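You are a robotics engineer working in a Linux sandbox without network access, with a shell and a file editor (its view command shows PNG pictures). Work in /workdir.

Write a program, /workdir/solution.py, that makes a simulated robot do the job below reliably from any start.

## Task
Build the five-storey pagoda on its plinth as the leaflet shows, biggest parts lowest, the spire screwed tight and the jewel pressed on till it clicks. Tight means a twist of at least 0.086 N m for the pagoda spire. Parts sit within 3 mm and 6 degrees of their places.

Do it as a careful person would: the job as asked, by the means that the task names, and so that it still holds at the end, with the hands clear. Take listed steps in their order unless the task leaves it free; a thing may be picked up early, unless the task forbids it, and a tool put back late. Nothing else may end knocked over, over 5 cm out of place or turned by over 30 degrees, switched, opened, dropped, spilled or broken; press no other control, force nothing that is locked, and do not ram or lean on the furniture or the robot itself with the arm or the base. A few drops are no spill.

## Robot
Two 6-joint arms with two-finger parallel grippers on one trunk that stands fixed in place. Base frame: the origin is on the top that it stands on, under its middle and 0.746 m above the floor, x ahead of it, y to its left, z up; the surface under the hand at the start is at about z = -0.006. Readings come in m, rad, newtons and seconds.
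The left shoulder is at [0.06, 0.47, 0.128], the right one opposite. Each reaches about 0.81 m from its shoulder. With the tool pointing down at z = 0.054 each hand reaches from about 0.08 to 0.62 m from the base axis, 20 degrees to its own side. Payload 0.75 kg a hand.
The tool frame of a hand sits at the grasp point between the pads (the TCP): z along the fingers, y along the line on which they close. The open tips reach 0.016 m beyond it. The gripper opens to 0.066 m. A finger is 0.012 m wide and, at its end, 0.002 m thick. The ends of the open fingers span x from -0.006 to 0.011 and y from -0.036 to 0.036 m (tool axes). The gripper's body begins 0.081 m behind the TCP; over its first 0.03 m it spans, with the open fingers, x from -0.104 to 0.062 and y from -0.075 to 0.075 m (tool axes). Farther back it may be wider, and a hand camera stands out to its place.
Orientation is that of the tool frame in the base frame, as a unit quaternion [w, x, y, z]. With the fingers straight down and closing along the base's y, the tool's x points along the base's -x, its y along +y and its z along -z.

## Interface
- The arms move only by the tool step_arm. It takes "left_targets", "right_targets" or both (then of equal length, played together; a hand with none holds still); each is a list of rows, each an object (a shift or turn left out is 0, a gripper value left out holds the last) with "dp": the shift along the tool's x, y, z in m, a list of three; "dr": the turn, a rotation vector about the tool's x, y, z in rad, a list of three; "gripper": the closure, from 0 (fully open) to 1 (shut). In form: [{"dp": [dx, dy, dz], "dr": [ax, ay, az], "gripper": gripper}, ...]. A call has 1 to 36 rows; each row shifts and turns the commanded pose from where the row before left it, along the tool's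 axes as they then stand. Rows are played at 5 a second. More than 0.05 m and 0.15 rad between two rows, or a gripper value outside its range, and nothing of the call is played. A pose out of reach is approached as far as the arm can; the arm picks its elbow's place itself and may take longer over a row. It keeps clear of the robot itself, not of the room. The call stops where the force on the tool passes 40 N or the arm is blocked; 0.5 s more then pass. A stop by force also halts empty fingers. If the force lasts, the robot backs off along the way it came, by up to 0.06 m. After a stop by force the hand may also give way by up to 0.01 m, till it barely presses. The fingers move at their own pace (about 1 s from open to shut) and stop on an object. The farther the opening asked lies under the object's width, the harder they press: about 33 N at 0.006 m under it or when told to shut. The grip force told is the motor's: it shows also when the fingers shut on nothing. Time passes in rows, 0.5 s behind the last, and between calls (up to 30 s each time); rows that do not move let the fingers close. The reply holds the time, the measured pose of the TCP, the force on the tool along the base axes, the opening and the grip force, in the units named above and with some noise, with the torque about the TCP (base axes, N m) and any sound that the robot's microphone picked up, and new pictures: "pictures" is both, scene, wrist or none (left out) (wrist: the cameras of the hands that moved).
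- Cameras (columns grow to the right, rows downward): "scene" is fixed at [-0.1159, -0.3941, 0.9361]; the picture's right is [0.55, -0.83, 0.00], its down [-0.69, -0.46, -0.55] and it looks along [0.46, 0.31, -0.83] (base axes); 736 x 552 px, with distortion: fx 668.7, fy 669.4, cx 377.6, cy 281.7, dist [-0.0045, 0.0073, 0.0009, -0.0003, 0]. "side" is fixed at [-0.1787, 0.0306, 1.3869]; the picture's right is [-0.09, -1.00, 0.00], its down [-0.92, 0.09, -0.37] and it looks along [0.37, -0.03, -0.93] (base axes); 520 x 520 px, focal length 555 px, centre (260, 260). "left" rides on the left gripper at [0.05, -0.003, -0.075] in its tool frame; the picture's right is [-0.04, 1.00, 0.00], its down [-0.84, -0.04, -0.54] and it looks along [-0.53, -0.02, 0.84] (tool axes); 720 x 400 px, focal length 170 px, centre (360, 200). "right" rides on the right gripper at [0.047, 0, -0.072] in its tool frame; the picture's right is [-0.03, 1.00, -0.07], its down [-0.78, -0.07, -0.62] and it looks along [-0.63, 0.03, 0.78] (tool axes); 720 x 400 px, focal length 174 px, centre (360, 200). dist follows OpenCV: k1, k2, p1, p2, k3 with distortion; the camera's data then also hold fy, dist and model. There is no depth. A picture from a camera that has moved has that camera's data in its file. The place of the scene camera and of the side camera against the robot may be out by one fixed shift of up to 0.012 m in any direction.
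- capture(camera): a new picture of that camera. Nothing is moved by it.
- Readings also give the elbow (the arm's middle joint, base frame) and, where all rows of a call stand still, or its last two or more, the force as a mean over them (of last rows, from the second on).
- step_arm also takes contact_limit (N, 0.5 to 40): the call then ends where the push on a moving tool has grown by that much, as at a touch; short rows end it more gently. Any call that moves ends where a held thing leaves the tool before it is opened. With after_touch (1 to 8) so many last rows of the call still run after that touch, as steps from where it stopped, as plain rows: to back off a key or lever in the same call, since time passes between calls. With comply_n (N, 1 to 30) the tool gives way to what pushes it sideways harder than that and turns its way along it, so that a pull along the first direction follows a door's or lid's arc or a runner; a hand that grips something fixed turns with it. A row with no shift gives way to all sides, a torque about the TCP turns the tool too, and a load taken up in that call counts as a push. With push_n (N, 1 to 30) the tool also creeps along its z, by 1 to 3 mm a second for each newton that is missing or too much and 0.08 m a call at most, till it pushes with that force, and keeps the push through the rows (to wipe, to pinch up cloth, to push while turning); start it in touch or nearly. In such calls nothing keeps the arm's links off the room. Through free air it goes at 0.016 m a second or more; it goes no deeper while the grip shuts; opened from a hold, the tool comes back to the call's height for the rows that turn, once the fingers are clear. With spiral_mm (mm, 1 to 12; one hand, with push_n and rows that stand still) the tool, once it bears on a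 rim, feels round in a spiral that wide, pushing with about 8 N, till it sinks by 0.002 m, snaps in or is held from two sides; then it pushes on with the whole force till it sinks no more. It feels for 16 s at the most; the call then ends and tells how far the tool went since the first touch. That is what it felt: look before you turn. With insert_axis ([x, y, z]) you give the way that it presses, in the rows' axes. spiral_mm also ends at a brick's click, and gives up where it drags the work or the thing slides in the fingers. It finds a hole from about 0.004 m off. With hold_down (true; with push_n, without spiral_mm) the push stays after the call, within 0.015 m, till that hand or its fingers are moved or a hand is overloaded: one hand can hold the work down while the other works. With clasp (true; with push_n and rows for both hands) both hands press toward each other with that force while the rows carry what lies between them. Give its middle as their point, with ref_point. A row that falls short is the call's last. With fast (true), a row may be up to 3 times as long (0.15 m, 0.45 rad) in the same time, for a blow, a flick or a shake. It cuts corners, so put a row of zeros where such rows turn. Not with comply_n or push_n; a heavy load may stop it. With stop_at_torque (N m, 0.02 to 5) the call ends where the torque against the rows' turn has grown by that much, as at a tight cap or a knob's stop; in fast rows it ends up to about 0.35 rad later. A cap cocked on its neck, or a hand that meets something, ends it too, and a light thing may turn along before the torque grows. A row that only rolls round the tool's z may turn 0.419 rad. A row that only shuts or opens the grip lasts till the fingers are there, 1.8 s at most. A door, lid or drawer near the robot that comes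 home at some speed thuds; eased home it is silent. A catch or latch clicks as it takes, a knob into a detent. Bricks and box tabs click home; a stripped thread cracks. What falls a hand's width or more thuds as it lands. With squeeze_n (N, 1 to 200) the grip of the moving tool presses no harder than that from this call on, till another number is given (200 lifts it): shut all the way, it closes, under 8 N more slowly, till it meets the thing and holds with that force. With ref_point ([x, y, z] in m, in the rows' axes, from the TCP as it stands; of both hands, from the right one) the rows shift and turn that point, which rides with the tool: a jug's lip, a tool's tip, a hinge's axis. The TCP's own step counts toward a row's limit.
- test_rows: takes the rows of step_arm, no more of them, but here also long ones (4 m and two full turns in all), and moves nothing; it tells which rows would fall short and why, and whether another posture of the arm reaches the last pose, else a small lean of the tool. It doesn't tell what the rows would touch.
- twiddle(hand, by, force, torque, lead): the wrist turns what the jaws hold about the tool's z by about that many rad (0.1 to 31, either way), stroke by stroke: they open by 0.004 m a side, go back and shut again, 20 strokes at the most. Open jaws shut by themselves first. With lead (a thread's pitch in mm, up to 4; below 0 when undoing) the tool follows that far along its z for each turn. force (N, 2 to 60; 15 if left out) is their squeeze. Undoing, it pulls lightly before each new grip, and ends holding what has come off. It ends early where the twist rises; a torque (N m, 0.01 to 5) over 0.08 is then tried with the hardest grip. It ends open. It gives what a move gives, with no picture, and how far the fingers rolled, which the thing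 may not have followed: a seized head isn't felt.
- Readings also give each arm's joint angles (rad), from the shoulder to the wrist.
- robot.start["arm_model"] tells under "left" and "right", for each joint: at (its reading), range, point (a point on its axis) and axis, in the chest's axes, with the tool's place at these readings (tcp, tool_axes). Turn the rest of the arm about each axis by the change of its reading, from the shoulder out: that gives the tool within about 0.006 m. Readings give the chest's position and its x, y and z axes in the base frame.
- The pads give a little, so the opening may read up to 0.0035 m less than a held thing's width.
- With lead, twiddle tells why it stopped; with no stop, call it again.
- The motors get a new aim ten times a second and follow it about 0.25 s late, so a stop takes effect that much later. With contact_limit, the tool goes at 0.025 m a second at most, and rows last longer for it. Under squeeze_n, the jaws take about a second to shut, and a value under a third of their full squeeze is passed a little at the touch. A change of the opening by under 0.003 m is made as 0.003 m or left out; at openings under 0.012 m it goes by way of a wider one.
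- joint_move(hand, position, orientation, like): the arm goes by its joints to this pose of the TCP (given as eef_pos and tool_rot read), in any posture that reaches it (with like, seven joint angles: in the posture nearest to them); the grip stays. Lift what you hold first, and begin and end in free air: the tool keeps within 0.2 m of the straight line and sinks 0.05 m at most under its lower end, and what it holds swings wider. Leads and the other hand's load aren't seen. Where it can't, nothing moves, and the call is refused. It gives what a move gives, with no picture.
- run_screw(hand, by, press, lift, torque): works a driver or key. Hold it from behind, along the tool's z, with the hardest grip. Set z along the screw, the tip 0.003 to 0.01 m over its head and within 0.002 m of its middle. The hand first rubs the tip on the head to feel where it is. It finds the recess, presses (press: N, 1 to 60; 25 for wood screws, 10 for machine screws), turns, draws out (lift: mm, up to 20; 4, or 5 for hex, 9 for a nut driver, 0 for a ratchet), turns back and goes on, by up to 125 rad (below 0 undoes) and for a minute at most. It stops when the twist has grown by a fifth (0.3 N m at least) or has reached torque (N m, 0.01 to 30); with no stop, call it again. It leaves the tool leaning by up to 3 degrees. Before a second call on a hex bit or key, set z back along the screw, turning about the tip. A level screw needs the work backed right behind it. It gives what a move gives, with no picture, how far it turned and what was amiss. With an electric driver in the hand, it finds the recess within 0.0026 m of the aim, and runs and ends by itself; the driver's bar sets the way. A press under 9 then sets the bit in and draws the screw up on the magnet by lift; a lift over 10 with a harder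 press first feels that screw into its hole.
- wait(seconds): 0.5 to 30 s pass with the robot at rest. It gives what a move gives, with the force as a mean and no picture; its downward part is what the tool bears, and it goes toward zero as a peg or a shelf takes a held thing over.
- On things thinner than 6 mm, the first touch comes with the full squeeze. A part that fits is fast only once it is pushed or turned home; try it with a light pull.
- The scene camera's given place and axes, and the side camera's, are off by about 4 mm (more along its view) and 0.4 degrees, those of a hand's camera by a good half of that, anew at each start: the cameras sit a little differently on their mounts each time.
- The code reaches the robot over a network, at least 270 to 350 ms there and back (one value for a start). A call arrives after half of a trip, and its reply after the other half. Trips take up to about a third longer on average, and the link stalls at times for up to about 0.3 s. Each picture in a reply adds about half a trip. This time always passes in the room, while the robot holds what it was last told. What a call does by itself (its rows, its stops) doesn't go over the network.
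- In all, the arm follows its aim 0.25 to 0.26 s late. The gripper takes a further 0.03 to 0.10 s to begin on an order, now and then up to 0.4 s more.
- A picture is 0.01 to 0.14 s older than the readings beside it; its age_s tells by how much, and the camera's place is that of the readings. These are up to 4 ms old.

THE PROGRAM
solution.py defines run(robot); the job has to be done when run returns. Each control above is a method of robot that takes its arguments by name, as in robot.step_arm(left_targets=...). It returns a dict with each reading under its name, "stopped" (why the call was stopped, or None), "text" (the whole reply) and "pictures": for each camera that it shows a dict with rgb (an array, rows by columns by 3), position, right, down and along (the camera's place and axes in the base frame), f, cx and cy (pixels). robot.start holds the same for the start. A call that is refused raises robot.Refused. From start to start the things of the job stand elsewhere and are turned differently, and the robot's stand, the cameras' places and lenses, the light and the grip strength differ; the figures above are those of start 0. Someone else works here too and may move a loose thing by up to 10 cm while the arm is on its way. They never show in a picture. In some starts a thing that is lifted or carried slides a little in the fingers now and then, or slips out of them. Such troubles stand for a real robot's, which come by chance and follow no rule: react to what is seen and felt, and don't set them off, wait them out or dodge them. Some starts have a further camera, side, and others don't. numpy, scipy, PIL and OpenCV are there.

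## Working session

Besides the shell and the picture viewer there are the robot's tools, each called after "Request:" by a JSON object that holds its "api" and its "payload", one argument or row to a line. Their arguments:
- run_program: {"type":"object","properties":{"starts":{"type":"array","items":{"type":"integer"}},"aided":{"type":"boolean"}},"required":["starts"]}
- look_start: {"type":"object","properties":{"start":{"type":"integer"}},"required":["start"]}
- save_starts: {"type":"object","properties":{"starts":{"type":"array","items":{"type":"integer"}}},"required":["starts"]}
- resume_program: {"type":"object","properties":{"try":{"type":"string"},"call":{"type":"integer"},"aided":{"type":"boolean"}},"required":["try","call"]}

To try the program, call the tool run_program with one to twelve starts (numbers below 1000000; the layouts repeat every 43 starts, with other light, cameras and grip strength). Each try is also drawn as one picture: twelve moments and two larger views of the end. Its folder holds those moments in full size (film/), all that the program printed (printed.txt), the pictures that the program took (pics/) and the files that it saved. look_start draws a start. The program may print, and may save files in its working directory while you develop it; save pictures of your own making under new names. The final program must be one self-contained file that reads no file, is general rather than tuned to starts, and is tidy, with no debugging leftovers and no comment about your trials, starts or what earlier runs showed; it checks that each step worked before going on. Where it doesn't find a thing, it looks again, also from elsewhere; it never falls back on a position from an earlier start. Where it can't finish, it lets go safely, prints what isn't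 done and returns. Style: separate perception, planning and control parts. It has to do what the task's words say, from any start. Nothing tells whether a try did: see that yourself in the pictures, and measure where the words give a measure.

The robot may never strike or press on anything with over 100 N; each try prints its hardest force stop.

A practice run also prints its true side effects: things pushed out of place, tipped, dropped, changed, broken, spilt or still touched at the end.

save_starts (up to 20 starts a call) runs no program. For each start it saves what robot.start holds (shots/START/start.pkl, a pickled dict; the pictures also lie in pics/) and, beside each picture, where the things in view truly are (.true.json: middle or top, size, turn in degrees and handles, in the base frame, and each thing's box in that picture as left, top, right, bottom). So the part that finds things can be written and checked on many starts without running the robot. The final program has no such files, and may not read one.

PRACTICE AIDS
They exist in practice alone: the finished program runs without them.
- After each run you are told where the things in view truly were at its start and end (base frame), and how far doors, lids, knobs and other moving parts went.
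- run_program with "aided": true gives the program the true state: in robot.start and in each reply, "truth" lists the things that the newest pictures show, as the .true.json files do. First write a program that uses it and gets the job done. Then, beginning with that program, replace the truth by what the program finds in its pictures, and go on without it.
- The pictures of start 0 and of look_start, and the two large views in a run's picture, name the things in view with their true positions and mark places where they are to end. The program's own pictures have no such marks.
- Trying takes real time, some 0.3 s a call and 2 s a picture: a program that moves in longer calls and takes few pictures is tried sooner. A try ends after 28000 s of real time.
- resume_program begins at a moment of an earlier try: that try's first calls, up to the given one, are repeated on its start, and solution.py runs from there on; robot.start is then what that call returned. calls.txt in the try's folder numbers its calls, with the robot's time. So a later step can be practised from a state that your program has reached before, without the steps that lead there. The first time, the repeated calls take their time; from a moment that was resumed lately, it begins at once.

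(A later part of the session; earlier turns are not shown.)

```bash
cd /workdir && cat src/60_job.py
```

```text
# ======================================================================================================
# The job: finding the parts
# ======================================================================================================

FAR, NEAR = 0.29, 0.14  # distances of the camera for a sweep and for a close look


def nearest_hand(place):
    return HANDS[int(place[1] < 0)]


def swerve(attempt):
    """An angle by which views differ from one attempt to the next."""
    return 40 * DEG * np.sin(2.4 * attempt)


class Scout:
    """Takes the cameras to where they find what is asked for."""

    LOOKOUTS = np.array(box((0.06, 0.2, 0.34, 0.48), (-0.48, -0.3, -0.1, 0.1, 0.3, 0.48), (0,)))
    STANDS = np.array(box(np.arange(0.3, 0.72, 0.012), np.arange(-0.3, 0.3, 0.02), np.arange(-30, 31, 4) * DEG))

    def __init__(self, body):
        self.body, self.estimate = body, body.estimate
        self.votes, self.surveyed = np.zeros(len(self.STANDS)), False
        self.kit = np.zeros(3)  # about where the small parts lay at first

    def glance(self, hand, *how, **more):
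        """A view that may be out of the arm's reach; then it gives None."""
        try:
            return self.body.view(hand, *how, **more)
        except Setback:
            return None

    def survey(self, attempt):
        """Finds the plinth, the leaflet, the boards and the parts, and learns the arms' errors on the way."""
        for hand in sorted(HANDS, key=lambda hand: -self.estimate.tool(hand)[2, 3]):
            self.body.park(hand)
        for hand, side in zip(HANDS, (1, -1)):
            self.calibrate(hand, side, attempt)
            for ahead in 0.08, 0.24, 0.38, 0.5:
                sight = self.glance(hand, [ahead, 0.28 * side, 0], FAR, side * max(0, 0.45 - ahead) * 3, 0)
                if sight:
                    self.note_leaflet(sight)
                    sight.take_stock()
                    for part in SPIRE, JEWEL:
                        if part not in self.estimate.values and (part is SPIRE or SPIRE in self.estimate.values):
                            sight.search([part])
                    sight.map_boards()
        self.kit = np.mean([self.estimate.middle(part) for part in self.estimate.known() if part.kind != "roof"], 0)
        for part in PARTS[:-1]:  # the jewel is in nobody's way, and is easier to find on a cleared table
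            if part not in self.estimate.values:
                self.find(part)
        self.surveyed = True

    def calibrate(self, hand, side, attempt):
        """Looks at the plinth from several sides. Its grey stone also tells the camera's colour cast."""
        body, estimate = self.body, self.estimate
        for ahead, across in box((0.28, 0.18, 0.38), (0.08, -0.03, 0.2)):
            sight = self.glance(hand, [ahead, across * side, 0], FAR, side * 50 * DEG + swerve(attempt))
            if sight:
                sight.fit_fingers()
                sight.search([PLINTH])
                if PLINTH in sight.seen:
                    break
        else:
            raise Setback("the plinth was not found")
        cast = STONE_COLOUR / np.median(sight.colours_of(STONE), 0)
        body.gains[hand] = body.gains[hand] * cast / cast.mean() ** 0.6
        warmths = [[body.table_warmths[hand]]]
        for aside, tilt, distance in (50 * side, 15, 0.22), (0, 40, 0.26), (-50 * side, 15, 0.22):
            sight = self.glance(hand, estimate.middle(PLINTH), distance, aside * DEG, tilt * DEG)
            if sight:
                sight.fit_fingers()
                sight.search([PLINTH])
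                self.votes += sight.leaflet_votes(self.STANDS)
                warmths.append(sight.table_warmths())
        body.table_warmths[hand] = np.median(np.concatenate(warmths))

    def note_leaflet(self, sight):
        self.votes += sight.leaflet_votes(self.STANDS)
        x, y, yaw = self.STANDS[self.votes.argmax()]
        self.estimate.fixtures["leaflet"] = LEAFLET, frame(turn(Z * yaw), [x, y, self.estimate.table])

    def find(self, part, attempt=0, last=None):
        """Looks for a loose part where it was last and then all over the table, closely at whatever may be it."""
        estimate, examined = self.estimate, np.zeros((0, 3))
        last = self.kit * [0.7, 1, 0] if last is None else last
        for place in [last, *sorted(self.LOOKOUTS, key=lambda place: norm(place - last))]:
            sight = self.glance(nearest_hand(place), place, FAR - 0.03 * (attempt % 3), swerve(attempt) * 2)
            if not sight:
                continue
            sight.take_stock()
            for spot in [] if part in sight.seen else sight.spots(part)[:3]:
                if part not in estimate.values and (norm(examined - spot, axis=1) > 0.03).all():
                    examined = np.vstack([examined, spot])
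                    self.examine(part, spot, attempt)
            if part in estimate.values:
                return

    def examine(self, part, spot, attempt):
        """Recognises a part afresh from close by, and takes a second view from another side."""
        self.estimate.forget(part)
        hand, distance, sightings = nearest_hand(spot), NEAR + 0.8 * part.shape.radius, 0
        for aside, tilt in np.array([(50, 25), (-50, 25), (0, 0)]) * DEG:
            sight = self.glance(hand, spot, distance, aside + swerve(attempt), tilt, focus=[part])
            if sight:
                sight.search([part])
                sight.map_boards()
                sightings += part in sight.seen
                if sightings != 1:
                    return

    def study(self, part, attempt):
        """Makes sure of a loose part's pose before a grip is chosen."""
        estimate = self.estimate
        last = estimate.middle(part) * [1, 1, 0] if part in estimate.values else None
        if last is not None:
            self.examine(part, last + Z * (estimate.table + 0.01), attempt)
        if part not in estimate.values:
            self.find(part, attempt, last)
        if part not in estimate.values:
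            raise Setback(f"the {part.name} was not found")
        if part is JEWEL:
            estimate.rest(part)

    def tower_views(self, attempt):
        """Looks at the tower's top from several sides, and seeks the tower where it isn't seen at once."""
        estimate = self.estimate
        for aside in np.array([35, -35, 0, 70]) * DEG:
            top = estimate.tower[-1]
            sight = self.glance(self.body.working or HANDS[0], estimate.seat()[:3, 3], 0.12 if top.round else 0.18,
                                aside + swerve(attempt), (45 if top.round else 25) * DEG, focus=[top])
            if sight:
                for part in [part for part in estimate.tower if not part.round][:-3:-1]:
                    if not set(estimate.tower) & set(sight.seen):
                        sight.search([part], estimate.tower)
                yield sight

    def check_tower(self, attempt, coming=None):
        """Counts what is on the tower: also the coming part if it sits there after all, but none that has left."""
        estimate, sightings = self.estimate, Counter()
        last = estimate.values.pop(coming, None)
        for sight in self.tower_views(attempt):
            sightings.update(list(sight.seen))
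            if coming:
                estimate.expect_on_tower(coming, spread(0.7, 1.5))
                sight.follow(coming, False)
                if coming in sight.seen and estimate.count_in(coming):
                    return
                estimate.forget(coming)
            if sightings[estimate.tower[-1]] > bool(coming):
                break
        if last is not None:
            estimate.locate(coming, last)
        if not any(sightings[part] for part in estimate.tower):
            raise Setback("the tower was not found")
        while not sightings[estimate.tower[-1]]:
            estimate.tower.pop()


# ======================================================================================================
# The job: building
# ======================================================================================================

class Stacker:
    """Takes a part from where it lies and puts it on the tower."""

    # Where a hole is felt for: ahead and sideways. The camera is least sure along its view.
    ASIDES = np.array([(0, 0), (0, 0), (1.4, 0), (-1.4, 0), (0, 1.2), (0, -1.2), (2.7, 0), (-2.7, 0)]) * MM

    def __init__(self, body, scout):
        self.body, self.scout, self.estimate = body, scout, body.estimate
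        self.lay = np.eye(4)  # how the part in the hand lay before
        self.snags = []

    def add(self, part, attempt):
        if attempt:
            self.scout.check_tower(attempt, part)
        if len(self.estimate.tower) != PARTS.index(part):
            return
        if attempt or part.round or part not in self.estimate.values:
            self.scout.study(part, attempt)
        permits = functools.partial(self.body.permits, spare=0.004 if attempt % 3 < 2 else 0)
        pick = Planner(self.estimate, part, attempt, permits, self.snags).pick()
        if pick.hand is None:
            raise Setback(f"the fingers can't get at the {part.name}")
        self.take(part, pick, wary=attempt < 2)
        if pick.interim is None:
            self.put_on(part, pick.hand, attempt)
        else:
            self.lay_down(part, pick.hand, pick.interim @ pick.grip)

    def take(self, part, pick, wary):
        body, estimate, arm = self.body, self.estimate, self.body.arms[pick.hand]
        hover = 0.009 if part.round else 0.002  # the tips feel their way down from here

        def goal(back=0.0):
            return shift(Z * min(back, hover) / 2) @ stance(estimate, part) @ pick.grip @ shift(-back * Z)

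        def check(strictly):
            sight = body.look(pick.hand, [part])
            if strictly:
                sight.take_stock()
            if (strictly and part not in sight.seen) or norm(untwist(inverse(planned) @ goal()) * TWIST_LEVERS) > 0.03:
                raise Setback(f"the {part.name} is not where it was")
            joints = estimate.joints_for(pick.hand, goal())
            if joints is None or Surroundings(estimate, pick.hand, [part]).clearance(joints, pick.gap) < -MM:
                raise Setback(f"the way to the {part.name} is no longer free")

        planned = goal()
        arm.open_to(pick.gap)
        body.bring(pick.hand, goal() @ STAND_OFF)
        check(True)
        arm.glide(goal(0.015), 0.01)
        arm.settle(goal(0.015), leeway(1.5, 3, 1, 1), tries=2)
        check(wary)
        arm.glide(shift(hover * Z) @ goal(), 0.004)
        if part.round:
            arm.settle(shift(hover * Z) @ goal(), leeway(0.8, 2, 1.2, 1.5), PAD_MIDDLE, tries=3)
            arm.lower(goal(), PAD_MIDDLE, MM, 0.0035)
        else:
            arm.settle(goal(), leeway(1, 1, 1.2, 1.5), PAD_MIDDLE)
        if norm(arm.miss(goal(), PAD_MIDDLE)[:3]) > (3 if part.round else 4.5) * MM:
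            self.snags += [apply(arm.tool, TIP_CORNERS.mean(0) + Y * side * pick.gap / 2) for side in (-1, 1)]
            arm.glide(shift(0.012 * Z) @ arm.tool, 0.004, free=False)
            raise Setback(f"the fingers didn't get down to the {part.name}")
        self.lay = stance(estimate, part)
        along_pads = untwist(inverse(arm.tool) @ goal()) * [1, 0, 1, 0, 1, 0]
        arm.open_to(0)
        excess, allowed = arm.gap + 1.1 * MM - part.hold_width * estimate.scale, (3 if part.round else 1.8) * MM
        if excess < -allowed or (excess > allowed and pick.interim is None):
            raise Setback(f"the fingers shut to {arm.gap / MM:.0f} mm, which doesn't suit the {part.name}")
        estimate.attach(part, pick.hand, twist(along_pads) @ inverse(pick.grip))
        arm.glide(lifted(arm.tool), 0.008)
        body.look(pick.hand, [part])

    def put_on(self, part, hand, attempt):
        body, estimate, arm = self.body, self.estimate, self.body.arms[hand]

        def goal(height=0.0, aside=(0, 0)):
            tool = estimate.seat(yaw) @ inverse(estimate.values[part])
            return shift(turn(Z * (heading(tool[:, 1]) - np.pi / 2)) @ [*aside, height]) @ tool

        def check(*focus):
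            if body.look(hand, focus).misses_tower() and attempt % 3 < 2:
                raise Setback("the tower is not where it was")

        cost, yaw = Planner(estimate, part, attempt).seat(hand, inverse(estimate.values[part]))
        if cost == np.inf:
            raise Setback(f"the {part.name} can't go on the tower as it is held")
        peg = peg_height(estimate)
        home = part.proud + min((peg - part.proud) / 2, 0.005)  # a part that stops under this height has gone on
        body.bring(hand, Surroundings(estimate, hand, HANDS).peek(goal(peg + 0.025), body.pictures[hand]))
        check(part, estimate.tower[-1])
        for aside in self.ASIDES:
            arm.glide(goal(peg + 0.014), 0.012)
            arm.glide(goal(peg + 0.005), 0.004)
            arm.settle(goal(peg + 0.004), leeway(1, 2, 0.6, 0.6), estimate.values[part])
            check(part)
            arm.settle(goal(peg + 0.002, aside), leeway(0.5, 1.5, 0.9, 0.9), estimate.values[part])
            left = arm.lower(goal(0, aside), estimate.values[part], peg - 0.004, 0.002)
            if left < peg - 0.004:
                left = arm.lower(goal(0, aside), estimate.values[part], part.proud + 0.8 * MM, 0.005)
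            if not home < left < peg + 0.004:
                break
            estimate.shake_tower()
        if left > home:
            raise Setback(f"the {part.name} didn't go on")
        self.let_go(part, hand)
        estimate.shake_tower()
        if part not in body.look(hand, [part]).seen or not estimate.count_in(part):
            raise Setback(f"the {part.name} wasn't seen to sit on the tower")

    def let_go(self, part, hand):
        arm = self.body.arms[hand]
        self.estimate.release(part, spread(1, 1.5))
        arm.open_to(arm.gap + (0.022 if part.round else 0.016))
        arm.glide(arm.tool @ STAND_OFF, 0.008)

    def lay_down(self, part, hand, goal):
        arm = self.body.arms[hand]
        self.body.bring(hand, lifted(goal))
        arm.glide(shift(0.008 * Z) @ goal, 0.008)
        arm.lower(goal, PAD_MIDDLE, -0.004, 0.0025)
        self.let_go(part, hand)

    def free_hands(self):
        """After a setback: lays down what a hand holds, or else opens it and draws it back."""
        for hand, arm in self.body.arms.items():
            part = self.estimate.held_by(hand)
            if part:
                arm.glide(shift(0.03 * Z) @ arm.tool, 0.006)
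                grip = inverse(self.estimate.values[part])
                places = Planner(self.estimate, part).resting_places(hand, grip, self.lay)
                self.lay_down(part, hand, next(places, self.lay) @ grip)
            elif hand == self.body.working:
                arm.open_to(arm.gap + 0.016)
                arm.glide(arm.tool @ STAND_OFF, 0.01)


class Finisher:
    """Screws the spire tight, squares the tower up again and presses the jewel home."""

    SNUG_TORQUE, TIGHT_TORQUE = 0.06, 0.11  # N m, beyond the joints' friction
    SLIPPING_TORQUE = 0.19  # N m, as read, with that friction in it
    HARDEST_PRESS = 33  # N

    def __init__(self, body, scout):
        self.body, self.scout, self.estimate = body, scout, body.estimate
        self.snug = self.square = self.inspected = False

    def expect(self, part, attempt):
        if attempt:
            self.scout.check_tower(attempt)
        if part not in self.estimate.tower:
            raise Setback(f"the {part.name} is no longer on the tower")

    def straddle(self, attempt):
        """Brings open fingers round the spire from the side."""
        self.expect(SPIRE, attempt)
        estimate, strokes = self.estimate, Planner(self.estimate, SPIRE, attempt).strokes()
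        if strokes is None:
            raise Setback("no hand can turn the spire where it stands")
        arm = self.body.arms[strokes.hand]
        arm.open_to(0.048)
        self.body.bring(strokes.hand, self.beside(strokes))
        if SPIRE not in self.body.look(strokes.hand, [SPIRE]).seen:
            raise Setback("the spire is not where it was")
        arm.glide(screwing_pose(estimate, strokes.middle, strokes.tilt), 0.012)
        return strokes

    def beside(self, strokes):
        return (shift(turn(Z * strokes.middle) @ [-0.045, 0, 0.01])
                @ screwing_pose(self.estimate, strokes.middle, strokes.tilt))

    def swing(self, strokes, to, **options):
        """Swings the tool round the spire's axis to the heading `to`."""
        arm, estimate = self.body.arms[strokes.hand], self.estimate
        now = strokes.middle + wrap(heading(arm.tool[:, 1]) - np.pi / 2 - strokes.middle)
        path = [estimate.joints_for(strokes.hand, screwing_pose(estimate, yaw, strokes.tilt))
                for yaw in np.linspace(now, to, int(abs(to - now) / (5 * DEG)) + 2)[1:]]
        return arm.follow([joints for joints in path if joints is not None], 0.04, **options)

    def stroke(self, strokes, headings, torque):
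        """Grips the spire at the first heading, turns it through the others and lets go. Tells whether it resisted."""
        arm = self.body.arms[strokes.hand]
        self.swing(strokes, headings[0])
        arm.settle(shift(MM * Z) @ screwing_pose(self.estimate, headings[0], strokes.tilt), leeway(1.5, 2, 2, 5),
                   PAD_MIDDLE, tries=2)
        arm.open_to(0)
        if abs(arm.gap - SPIRE.hold_width) > 4 * MM:
            raise Setback("the fingers missed the spire")
        reply = [self.swing(strokes, to, free=False, stop_at_torque=torque) for to in headings[1:]][-1]
        arm.open_to(0.045)
        return bool(reply["stopped"]) or reply[f"{strokes.hand}_wrist_torque"][2] > self.SLIPPING_TORQUE

    def withdraw(self, strokes):
        self.swing(strokes, strokes.middle)
        self.body.arms[strokes.hand].glide(self.beside(strokes), 0.015)

    def watch(self, hand, winding=None):
        """Looks at the tower after a stroke, expecting its top roof to be wound by some angle."""
        if winding is None:
            self.estimate.shake_tower()
        else:
            self.estimate.wind_tower(winding)
        self.estimate.loosen(SPIRE, spread([0, 0, 0.7], 0))
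        if not set(self.estimate.tower) & set(self.body.look(hand).seen):
            raise Setback("the tower is not where it was")

    def run_down(self, strokes):
        """Turns the spire in long strokes till it resists."""
        for count in range(int(7 * 360 * DEG / (strokes.first - strokes.last))):
            resisted = self.stroke(strokes, (strokes.first, strokes.last), self.SNUG_TORQUE)
            if resisted or count % 4 == 0:
                self.watch(strokes.hand, -7 * DEG if self.estimate.winding(ROOFS[-1]) > -3 * DEG else None)
            if resisted:
                self.snug = self.estimate.daylight(SPIRE) < 0.6 * MM
                return
        self.withdraw(strokes)
        raise Setback("the spire keeps turning")

    def tighten(self, attempt):
        """Once the spire is snug only short strokes follow, so that it can't roll far in slipping fingers. It is
        tight when it has resisted twice, or has outlasted more strokes than the thread that was left could take."""
        strokes, resisted = self.straddle(attempt), 0
        for _ in range(8):
            if not self.snug:
                self.run_down(strokes)
            for count in range(18):
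                resisted += self.stroke(strokes, strokes.middle + np.array([17, -17]) * DEG, self.TIGHT_TORQUE)
                self.snug |= resisted > 0
                self.watch(strokes.hand)
                if resisted == 2 or (count and not self.snug):
                    break
            if self.snug:
                self.estimate.fastened.add(SPIRE)
                self.snug = self.square = False
                break
        self.withdraw(strokes)

    def twist_left(self):
        return max(abs(self.estimate.winding(roof)) for roof in ROOFS)

    def square_up(self, attempt):
        """Screwing winds the storeys round within their play. The upper joints give first, so the spire is turned
        back too far, to reach the lower ones, and is then rocked to the middle."""
        strokes = self.straddle(attempt)
        windings = np.r_[self.estimate.winding(ROOFS[-1]), np.array([6.5, -3, 0]) * DEG]
        self.stroke(strokes, strokes.middle + windings, self.SNUG_TORQUE)
        self.withdraw(strokes)
        self.watch(strokes.hand, 0.0)
        self.square = self.twist_left() < (3.6 + 0.1 * attempt ** 2) * DEG

    def inspect(self, attempt):
        self.estimate.shake_tower()
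        self.scout.check_tower(attempt)
        self.square = self.twist_left() < min(4.8 + 0.4 * attempt, 6) * DEG
        self.inspected = self.square and JEWEL in self.estimate.tower

    def press_jewel(self, attempt):
        """Presses on the jewel's tip with the backs of the shut fingers, harder and harder till it clicks."""
        self.expect(JEWEL, attempt)
        body, estimate = self.body, self.estimate
        cost, hand, yaw = Planner(estimate, JEWEL, attempt).press()
        if cost == np.inf:
            raise Setback("no hand can press on the jewel where it stands")
        arm = body.arms[hand]

        def goal(height=0.0):
            return shift(height * Z) @ pressing_pose(estimate, yaw)

        arm.open_to(0.04)
        body.bring(hand, goal(0.02) @ shift(-0.03 * Z))
        if not {SPIRE, JEWEL} & set(body.look(hand, [SPIRE]).seen):
            raise Setback("the spire is not where it was")
        arm.open_to(0)
        arm.glide(goal(0.012), 0.008)
        arm.settle(goal(0.006), leeway(0.8, 2, 1.5, 1.5), PRESS_POINT, 4)
        arm.sounds = ""
        arm.lower(goal(), PRESS_POINT, -0.006, 0.002)
        for _ in range(16):
            if "snap" in arm.sounds or "click" in arm.sounds:
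                estimate.fastened.add(JEWEL)
            if JEWEL in estimate.fastened or arm.lift > self.HARDEST_PRESS or arm.miss(goal(), PRESS_POINT)[2] > 0.006:
                break
            arm.press(goal(), PRESS_POINT, 3)
        arm.glide(goal(0.015), 0.004, free=False)
        arm.glide(arm.tool @ STAND_OFF, 0.015)


class Job:
    """Works through the leaflet's steps, trying each again after a setback."""

    TRIES = 9

    def __init__(self, robot):
        self.body = Body(robot)
        self.scout = Scout(self.body)
        self.stacker, self.finisher = Stacker(self.body, self.scout), Finisher(self.body, self.scout)

    def open_steps(self):
        estimate, finisher = self.body.estimate, self.finisher
        adding = [(part in estimate.tower, f"put the {part.name} on", functools.partial(self.stacker.add, part))
                  for part in PARTS[1:]]
        steps = [(self.scout.surveyed, "find the parts", self.scout.survey), *adding[:-1],
                 (SPIRE in estimate.fastened, "screw the spire tight", finisher.tighten),
                 (finisher.square, "square the storeys up", finisher.square_up), adding[-1],
                 (JEWEL in estimate.fastened, "press the jewel till it clicks", finisher.press_jewel),
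                 (finisher.inspected, "inspect the pagoda", finisher.inspect)]
        return [(name, action) for done, name, action in steps if not done]

    def attempt(self, name, action, *arguments):
        try:
            action(*arguments)
        except Setback as setback:
            print(f"Trying to {name}: {setback}.")
            return False
        return True

    def work(self):
        tries = Counter()
        while self.open_steps() and tries[self.open_steps()[0][0]] < self.TRIES:
            name, action = self.open_steps()[0]
            if self.body.estimate.holders or not self.attempt(name, action, tries[name]):
                self.attempt("free the hands", self.stacker.free_hands)
            tries[name] += 1
        if self.body.working:
            self.attempt("clear the hands", self.body.park, self.body.working)
        left = [name for name, _ in self.open_steps()]
        print("Not done: " + "; ".join(left) + "." if left else "The pagoda is built.")


def run(robot):
    Job(robot).work()
```

```bash
cd /workdir && cat src/10_shapes.py src/30_estimate.py
```

```text
# ======================================================================================================
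# The kit: shapes at their nominal size, z up, origin in the middle of the foot
# ======================================================================================================

RED, WOOD, STONE, TILE, BRASS, STEEL, HOLE, PAPER, FELT, FINGER, ROBOT, ROOM = range(12)


class Shape:
    """A union of convex pieces, each given as (corners in mm, material). `plainness` tells from an edge's ends
    and material how plainly it shows in pictures, from 0 to 1."""

    def __init__(self, pieces, plainness=lambda ends, material: 1):
        planes, edges, faces, weights, self.firsts, self.corners = [], [], [], [], [], []
        self.materials = np.array([material for _, material in pieces])
        for corners, material in pieces:
            corners = np.array(corners, float) * MM
            hull = ConvexHull(corners)
            _, first, face = np.unique(hull.equations[:, :3].round(4) + 0.0, axis=0,
                                       return_index=True, return_inverse=True)
            for i, k in np.argwhere(face[:, None] < face[hull.neighbors]):
                ends = corners[np.delete(hull.simplices[i], k)]
                if plainness(ends, material):
                    weights.append(plainness(ends, material))
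                    edges.append([*ends, corners.mean(0)])
                    faces.append([len(planes) + face[i], len(planes) + face[hull.neighbors[i, k]], material])
            self.firsts.append(len(planes))
            self.corners.append(corners)
            planes.extend(hull.equations[first])
        self.planes, self.plainness = np.array(planes), np.array(weights, float)
        self.edges, self.faces = np.reshape(edges, (-1, 3, 3)), np.reshape(faces, (-1, 3)).astype(int)
        self.points = np.vstack(self.corners)
        self.middle = (self.points.min(0) + self.points.max(0)) / 2
        self.radius = norm(self.points - self.middle, axis=1).max()

    def hit(self, origin, rays):
        """Depth and material of each ray's first hit; infinite depth where it misses."""
        slope = rays @ self.planes[:, :3].T + 1e-12
        depth = -(self.planes[:, :3] @ origin + self.planes[:, 3]) / slope
        entry = np.maximum.reduceat(np.where(slope < 0, depth, -np.inf), self.firsts, axis=1)
        leave = np.minimum.reduceat(np.where(slope > 0, depth, np.inf), self.firsts, axis=1)
        entry = np.where((entry < leave) & (entry > 0), entry, np.inf)
        return entry.min(1), self.materials[entry.argmin(1)]

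    def distance(self, points):
        """Roughly how far each point lies outside; negative inside."""
        heights = points @ self.planes[:, :3].T + self.planes[:, 3]
        return np.maximum.reduceat(heights, self.firsts, axis=1).min(1)


def distance_to(shapes, points):
    return np.min([np.ones(len(points)), *(shape.distance(np.array(points)) for shape in shapes)], 0)


@functools.lru_cache(maxsize=64)
def skin(shape):
    """Points all over a shape."""
    spacing = np.clip(shape.radius / 10, 0.004, 0.02)
    points = [np.linspace(a, b, int(norm(b - a) / spacing) + 2) for a, b, _ in shape.edges]
    lines = [np.arange(low, high, 1.5 * spacing) for low, high in zip(shape.points.min(0), shape.points.max(0))]
    grid = np.array(box(*lines))
    return np.vstack([*points, grid[np.abs(shape.distance(grid) + spacing / 2) < spacing / 2]])


def square(*levels):
    """Corners of a square solid from (width, height) levels."""
    return [(x * w / 2, y * w / 2, z) for w, z in levels for x in (-1, 1) for y in (-1, 1)]


def lathe(*levels, sides=16):
    """Corners of a round solid from (diameter, height) levels."""
    angles = np.arange(sides) * 2 * np.pi / sides
    grow = 1 / (1 + np.cos(np.pi / sides))
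    return [(grow * d * np.cos(a), grow * d * np.sin(a), z) for d, z in levels for a in angles]


def box(*ranges):
    return list(itertools.product(*ranges))


class Part:
    """One piece of the kit. `seat` is the height at which the next piece sits on it, `hold` the
    (width, lowest, highest) of the stretch that the fingers take, `bulk` a plain body for clearances, and
    `proud` how far over its place it rests before it is fastened."""

    def __init__(self, name, kind, shape, bulk, seat, hold, proud=0):
        self.name, self.kind, self.shape = name, kind, shape
        self.bulk = Shape([(corners, ROOM) for corners in bulk])
        self.seat, self.proud = seat * MM, proud * MM
        self.hold_width, self.hold_low, self.hold_high = np.array(hold) * MM
        self.width = 2 * shape.points[:, 0].max()
        self.height = shape.points[:, 2].max()
        self.round = kind in ("spire", "jewel")


def make_plinth():
    steps = [square((120, 0), (120, 10)), square((97.4, 10), (97.4, 19))]
    peg = square((27.2, 19), (27.2, 26.1), (23.4, 28.7))
    shape = Shape([(steps[0], STONE), (steps[1], STONE), (peg, WOOD)])
    return Part("plinth", "plinth", shape, steps + [peg], 19, (27.2, 19, 26))


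def make_storey(rank, size):
    width, height, peg_width = 53.5 - 5.57 * rank, 20.1 if rank else 27.8, 24.23 - 3.25 * rank
    top = height + (27.4 if rank < 4 else 17.4)
    body = square((width, 0), (width, height))
    peg = square((peg_width, height), (peg_width, top - 2.6), (peg_width - 3.8, top))
    pieces = [(body, RED), (peg, WOOD)]
    if rank == 4:
        pieces.append((lathe((4.8, top), (4.8, 50.2), sides=8), STEEL))

    def plainness(ends, _):
        return 1 if ends[:, 2].min() > 0 else 0.3  # the walls are broken up by doors and windows

    return Part(f"{size} storey", "storey", Shape(pieces, plainness), [corners for corners, _ in pieces],
                height, (peg_width, height, top - 2.6))


def make_roof(rank, size):
    eave, collar = 59.6 - 4.625 * rank, (51.9, 46.3, 40.8, 35.3, 26.2)[rank]
    hole = 24.57 - 3.24 * rank
    balcony = square((collar, 11.3), (collar, 18.55))
    pieces = [(balcony, RED), (square((hole, 18.5), (hole, 18.6)), HOLE)]
    marks = (-1, -0.75, -0.4, 0.4, 0.75, 1)
    for side, span in itertools.product(range(4), zip(marks, marks[1:])):
        wedge = [(r, r * u, z) for u in span for r, z in
                 ((eave, 3.7 * abs(u) ** 3), (eave, 2.9 + 3.7 * abs(u) ** 3), (collar / 2, 1), (collar / 2, 10.6))]
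        pieces.append((np.array(wedge) @ turn(Z * side * np.pi / 2), TILE))

    def plainness(ends, material):
        on_rim = np.abs(ends[:, :2]).max(1).min() > 0.99 * eave * MM
        return 0.3 * on_rim if material == TILE else 1  # eaves are easily taken for their shadows

    skirt = square((2 * eave, 0), (2 * eave, 4), (collar, 11))
    return Part(f"{size} roof", "roof", Shape(pieces, plainness), [skirt, balcony], 18.55, (collar, 11.65, 18.55))


def make_spire():
    pieces = [lathe((20, 0), (20, 11.3), (12.5, 15.2)), lathe((4.7, 15), (4.7, 67), (3, 68.4), sides=8)]
    for ring in range(9):
        diameter, low = 17.1 - 0.55 * ring, 19.8 + 4.535 * ring
        pieces.append(lathe((diameter, low), (diameter, low + 2.1)))
    pieces.append(lathe((10.9, 59.9), (10.9, 61.7)))
    bulk = lathe((20, 0), (20, 11), (12, 61.7), (4, 68.4), sides=8)
    return Part("spire", "spire", Shape([(piece, BRASS) for piece in pieces]), [bulk], 61.7, (16.3, 22, 34), 2.5)


def make_jewel():
    levels = (10.5, 0), (12.4, 3), (12.7, 7), (12.4, 11), (9.4, 14), (0.8, 18.3)
    shape = Shape([(lathe(*levels), BRASS)])
    return Part("jewel", "jewel", shape, [lathe(*levels, sides=8)], 18, (12.7, 3, 11), 1.3)


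SIZES = ("biggest", "big", "medium", "small", "smallest")
PLINTH, SPIRE, JEWEL = make_plinth(), make_spire(), make_jewel()
STOREYS = [make_storey(*entry) for entry in enumerate(SIZES)]
ROOFS = [make_roof(*entry) for entry in enumerate(SIZES)]
PARTS = [PLINTH, *itertools.chain(*zip(STOREYS, ROOFS)), SPIRE, JEWEL]  # in the leaflet's order


BLADE_TIP = box((-0.95, 8.86), (0, 1.66), (16.5,))
BLADE_WAIST = box((-17.8,), (4.7, 17.2), (-30,)) + box((18.1,), (4.7, 22.45), (-30,))


@functools.lru_cache(maxsize=32)
def blade_ends(gap):
    """Points on the last two centimetres of both fingers, in the axes of the tool."""
    tip, waist = (np.linspace(corners[:2], corners[2:], 4) for corners in (BLADE_TIP, BLADE_WAIST))
    points = np.linspace(tip, waist, 12)[:6].reshape(-1, 3) * MM + Y * gap / 2
    return np.vstack([points, points * [1, -1, 1]])


@functools.lru_cache(maxsize=32)
def make_fingers(gap):
    """Both fingers in the axes of the tool: the pointed blades and, roughly, the brackets behind them."""
    blade = BLADE_TIP + BLADE_WAIST
    root = BLADE_WAIST + box((-25,), (6.7, 24), (-50,)) + box((21,), (6, 29), (-44,))
    bracket = box((-25, 23), (6, 40), (-85, -43)) + box((27,), (6, 40), (-62, -49))
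    return Shape([((corners + Y * gap / MM / 2) * [1, side, 1], material) for side in (-1, 1)
                  for corners, material in ((blade, FINGER), (root, ROBOT), (bracket, ROBOT))],
                 lambda ends, material: ends[:, 2].max() > 0)


BOARD_HEIGHT = 7.6 * MM
LEAFLET = Shape([(box((0, 193), (-210, 210), (0,)) + box((186, 193), (-210, 210), (265,)), PAPER)])
MAST = Shape([(lathe((85, 0), (85, 70), sides=8), ROBOT),
              (lathe((50, 70), sides=8) + box((-140, -60), (-25, 25), (500,)), ROBOT)])
ARM_FOOT = Shape([(lathe((190, -6), (190, 5), sides=8), ROBOT), (box((-200, 0), (-60, 60), (0, 60)), ROBOT),
                  (lathe((155, 0), (155, 70), (100, 150), sides=8), ROBOT)])
# ======================================================================================================
# Perception: one filter over the kit's scale, the arms' reading errors and the parts' poses
# ======================================================================================================

GROUND_CELL = 0.002
GROUND = np.moveaxis(np.mgrid[-0.1:0.66:GROUND_CELL, -0.62:0.62:GROUND_CELL], 0, -1)


class Filter:
    """An extended Kalman filter over named vectors and poses. A pose's error is a twist in its own axes."""

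    def __init__(self, sizes):
        ends = np.cumsum(list(sizes.values()))
        self.slots = {key: slice(end - size, end) for (key, size), end in zip(sizes.items(), ends)}
        self.values, self.cov = {}, np.zeros((ends[-1], ends[-1]))

    def select(self, key):
        return np.eye(len(self.cov))[self.slots[key]]

    def put(self, key, value, own, slopes=None):
        """Sets a quantity. Its error follows the others' by `slopes` and has the covariance `own` on top."""
        slot = self.slots[key]
        slopes = 0 * self.select(key) if slopes is None else slopes
        shared = slopes @ self.cov
        self.cov[slot], self.cov[:, slot] = shared, shared.T
        self.cov[slot, slot] = shared @ slopes.T + own
        self.values[key] = value

    def doubt(self, slopes):
        return slopes @ self.cov @ slopes.T

    def update(self, slopes, information, pull):
        gain = self.cov @ slopes.T @ np.linalg.inv(np.eye(len(pull)) + information @ self.doubt(slopes))
        step = gain @ pull
        self.cov = self.cov - gain @ information @ slopes @ self.cov
        carry = np.eye(len(step))
        for key, value in self.values.items():
            slot = self.slots[key]
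            if value.ndim == 2:
                self.values[key] = value @ twist(step[slot])
                carry[slot, slot] = adjoint(inverse(twist(step[slot])))
            else:
                self.values[key] = value + step[slot]
        self.cov = carry @ (self.cov + self.cov.T) @ carry.T / 2


class Estimate:
    """Where the hands, their cameras and the parts truly are."""

    ERRORS = {"offset": [0.02, 0.01, 0.015, 0.04, 0.03, 0.04], "base": [0.005] * 3 + [0.004, 0.004, 1e-4]}

    def __init__(self, start):
        sizes = {"scale": 1, **{part: 6 for part in PARTS}}
        for hand in HANDS:
            sizes.update({(hand, name): len(sd) for name, sd in self.ERRORS.items()})
            sizes.update({(hand, "mount"): 6, (hand, "play"): 6})
        self.filter = Filter(sizes)
        self.values = self.filter.values
        self.links = {hand: Linkage(start, hand) for hand in HANDS}
        self.joints, self.gaps, self.holders, self.tower, self.fastened = {}, {}, {}, [], set()
        self.fixtures = {hand: (ARM_FOOT, shift(link.foot * [1, 1, 0])) for hand, link in self.links.items()}
        self.fixtures["mast"] = MAST, np.eye(4)
        self.felt = np.zeros(GROUND.shape[:2], bool)
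        self.conviction = {}  # by how much a part has fitted better than it would end for end
        self.filter.put("scale", np.array([1.02]), np.array([[0.03 ** 2]]))
        self.read(start)
        for hand in HANDS:
            for name, sd in self.ERRORS.items():
                self.filter.put((hand, name), np.zeros(len(sd)), np.diag(sd) ** 2)
            shot = start["pictures"][hand]
            camera = frame_of_axes([shot["right"], shot["down"], shot["along"]], shot["position"])
            mount = inverse(self.links[hand].forward(self.joints[hand])) @ camera
            self.filter.put((hand, "mount"), mount, spread([1.5, 1.5, 3], 0.25))

    def read(self, reply):
        for hand in HANDS:
            joints = self.links[hand].read(reply)
            kept = np.exp(-2 * norm(joints - self.joints[hand])) if hand in self.joints else 0
            key = hand, "play"  # what the error model misses; it fades as the posture changes
            self.filter.put(key, kept * self.values.get(key, np.zeros(6)), (1 - kept ** 2) * spread(0.35, 0.12),
                            kept * self.filter.select(key))
            self.joints[hand], self.gaps[hand] = joints, reply[f"{hand}_finger_gap"]

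    @property
    def scale(self):
        return self.values["scale"][0]

    @property
    def sized(self):
        return np.diag([self.scale] * 3 + [1])

    @property
    def table(self):
        return self.values[PLINTH][2, 3] if PLINTH in self.values else 0.0

    def boards(self):
        """The boards as shapes: each patch of felt with the rim round it. The arms' mats are as blue."""
        mats = np.any([(np.abs(GROUND - link.foot[:2] + [0.1, 0]) < [0.21, 0.12]).all(-1)
                       for link in self.links.values()], 0)
        (patches, count), shapes = label(binary_erosion(self.felt, iterations=2)), []
        for patch in (patches == 1 + index for index in range(count)):
            if patch.sum() > 30 and mats[patch].mean() < 0.5:
                outline = cv2.convexHull(np.float32(GROUND[patch]))
                rim = np.array(square((19.5, -20), (19.5, 0))) @ turn(-Z * cv2.minAreaRect(outline)[2] * DEG)
                top = np.insert(outline, 2, self.table + BOARD_HEIGHT, axis=2) / MM
                shapes.append(Shape([((top + rim).reshape(-1, 3), FELT)]))
        return shapes

    def held_by(self, hand):
        return next((part for part, holder in self.holders.items() if holder == hand), None)

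    def known(self):
        return [part for part in PARTS if part in self.values]

    def loose(self):
        return [part for part in self.known() if part not in self.tower and part not in self.holders]

    def tool_and_slopes(self, hand, joints=None):
        joints, select = self.joints[hand] if joints is None else joints, self.filter.select
        pose, by_joint = self.links[hand].jacobian(joints + self.values[hand, "offset"])
        slopes = by_joint @ select((hand, "offset"))
        slopes += adjoint(inverse(pose)) @ select((hand, "base"))
        return (twist(self.values[hand, "base"]) @ pose @ twist(self.values[hand, "play"]),
                slopes + select((hand, "play")))

    def pose_and_slopes(self, key):
        """The pose in the base frame of a part or a camera mount, and how its error follows the state's."""
        own, slopes = self.values[key], self.filter.select(key)
        hand = self.holders.get(key) if key in PARTS else key[0]
        if hand is None:
            return own, slopes
        tool, tool_slopes = self.tool_and_slopes(hand)
        return tool @ own, slopes + adjoint(inverse(own)) @ tool_slopes

    def tool(self, hand, joints=None):
        return self.tool_and_slopes(hand, joints)[0]

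    def pose(self, key):
        return self.pose_and_slopes(key)[0]

    def middle(self, part):
        return apply(self.pose(part), part.shape.middle * self.scale)

    def camera(self, hand):
        return self.pose((hand, "mount"))

    def joints_for(self, hand, tool):
        """The readings at which the hand truly stands at `tool`, or None."""
        goal = inverse(twist(self.values[hand, "base"])) @ tool @ inverse(twist(self.values[hand, "play"]))
        true = self.links[hand].solve(goal)
        return None if true is None else true - self.values[hand, "offset"]

    def sighting(self, hand, part):
        """The pose in which a hand's camera should see a part, and how its error follows the state's."""
        camera, camera_slopes = self.pose_and_slopes((hand, "mount"))
        pose, slopes = self.pose_and_slopes(part)
        seen = inverse(camera) @ pose
        slopes = slopes - adjoint(inverse(seen)) @ camera_slopes
        slopes[:3] += inverse(seen)[:3, 3:] / self.scale @ self.filter.select("scale")
        return seen, slopes

    def weigh(self, fit, slopes, noise):
        """Softens a fit's evidence by the noise of the shape models. Gives it with its surprise (chi squared)."""
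        soften = np.linalg.inv(np.eye(6) + fit.information @ noise)
        information, pull = soften @ fit.information, soften @ fit.pull
        doubt = self.filter.doubt(slopes) + 1e-3 * noise
        tight, loose = (np.linalg.inv(information + np.linalg.inv(cov)) for cov in (doubt, doubt + spread(5, 10)))
        return information, pull, pull @ (loose - tight) @ pull

    def locate(self, part, pose):
        """Notes a newly found part. The plinth stands level on the table and begins the tower."""
        self.holders.pop(part, None)
        self.conviction[part] = 0.0
        if part is PLINTH:
            level = frame(turn(Z * heading(pose[:, 0])), [*pose[:2, 3], self.table])
            self.filter.put(part, level, spread([50, 50, 10], [0.1, 0.1, 30]))
            self.tower = [part]
        else:
            self.filter.put(part, pose, spread(10, 15))

    def rest(self, part):
        """Draws a small part, whose distance pictures tell poorly, onto the table or the board that it lies on."""
        pose, slopes = self.pose_and_slopes(part)
        rise = pose[2, :3] @ (adjoint(shift(-part.shape.middle)) @ slopes)[:3] - self.filter.select(PLINTH)[2]
        ground = self.table + BOARD_HEIGHT * (distance_to(self.boards(), [[*self.middle(part)[:2], self.table]]) < 0.003)
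        gap = ground - apply(pose @ self.sized, part.shape.points)[:, 2].min()
        if abs(gap) < 5 * MM:
            self.filter.update(rise[None], np.eye(1) / (0.4 * MM) ** 2, gap / (0.4 * MM) ** 2)

    def loosen(self, part, own):
        self.filter.put(part, self.values[part], own, self.filter.select(part))

    def unsettle(self, part):
        if part in self.tower:
            self.shake_tower(slide=50)
        else:
            self.loosen(part, spread(10, 15))

    def forget(self, part):
        self.holders.pop(part, None)
        self.values.pop(part, None)

    def attach(self, part, hand, in_hand):
        """Notes that a hand holds a part. Of the small jewel the distance from the camera is least sure."""
        view = unit(apply(in_hand, part.shape.middle) - self.values[hand, "mount"][:3, 3])
        own, back = spread([0.7, 0.3, 0.7], [1, 1.5, 0.7]), adjoint(inverse(in_hand))
        own[:3, :3] += np.outer(view, view) * (1.8 * MM) ** 2 * (part is JEWEL)
        self.filter.put(part, in_hand, back @ own @ back.T)
        self.holders[part] = hand
        self.fastened.discard(part)

    def let_slide(self, hand):
        """Allows for a held part having crept along the pads."""
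        part = self.held_by(hand)
        if part:
            back = adjoint(inverse(self.values[part]) @ shift(0.01 * Z))
            self.loosen(part, back @ spread([0.3, 0.02, 0.3], [0.05, 0.5, 0.05]) @ back.T)

    def release(self, part, own):
        pose, slopes = self.pose_and_slopes(part)
        self.holders.pop(part)
        self.filter.put(part, pose, own, slopes)

    def expect_on_tower(self, part, own):
        """Supposes that a part rests on the tower's top, give or take the covariance `own`."""
        pose, slopes = self.pose_and_slopes(self.tower[-1])
        resting = self.seat() @ shift(Z * part.proud)
        self.filter.put(part, resting, own, adjoint(inverse(resting) @ pose) @ slopes)

    def count_in(self, part):
        """Adds a part to the tower if it has been seen where it belongs."""
        off = inverse(self.seat()) @ self.pose(part)
        if norm(apply(off, part.shape.middle)[:2]) < 2.5 * MM and abs(off[2, 3] - part.proud) < 3 * MM:
            self.expect_on_tower(part, spread([0.3, 0.3, 1 if part.round else 0.3], 0.5))
            self.tower.append(part)
        return part in self.tower

    def daylight(self, part):
        """How far a part of the tower stands over its seat."""
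        under = self.tower[self.tower.index(part) - 1]
        return self.pose(part)[2, 3] - self.pose(under)[2, 3] - under.seat * self.scale

    def shake_tower(self, slide=1.0, wind=0.5):
        """Allows for the tower having slid as a whole under a touch, and for the play in each of its joints."""
        for level, base in enumerate(self.tower):
            push = sum(self.filter.select(part).T @ adjoint(inverse(self.values[part]) @ self.values[base])
                       for part in self.tower[level:])
            own = (spread([0.15, 0.15, 0.02], [0.03, 0.03, wind]) if level
                   else spread([slide, slide, 0.02], [0.01, 0.01, slide]))
            self.filter.cov += push @ own @ push.T

    def winding(self, part):
        """How far a square part of the tower is turned against the plinth."""
        return wrap(heading(self.pose(part)[:, 0]) - heading(self.pose(PLINTH)[:, 0]), np.pi / 2)

    def wind_tower(self, top):
        """Expects the tower to be wound evenly within its play, with the top roof at the angle `top`."""
        squares = [part for part in self.tower if not part.round]
        for part, share in zip(squares, np.linspace(0, 1, len(squares))):
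            self.values[part] = self.values[part] @ spin(Z * (top * share - self.winding(part)))
        self.shake_tower(wind=0.8)

    def seat(self, yaw=0.0):
        """Where the next part belongs: on the tower's top, square with the plinth but for `yaw`."""
        top = self.tower[-1]
        return frame(turn(Z * (heading(self.pose(PLINTH)[:, 0]) + (0 if top.round else self.winding(top)) + yaw)),
                     apply(self.pose(top), Z * top.seat * self.scale))
```

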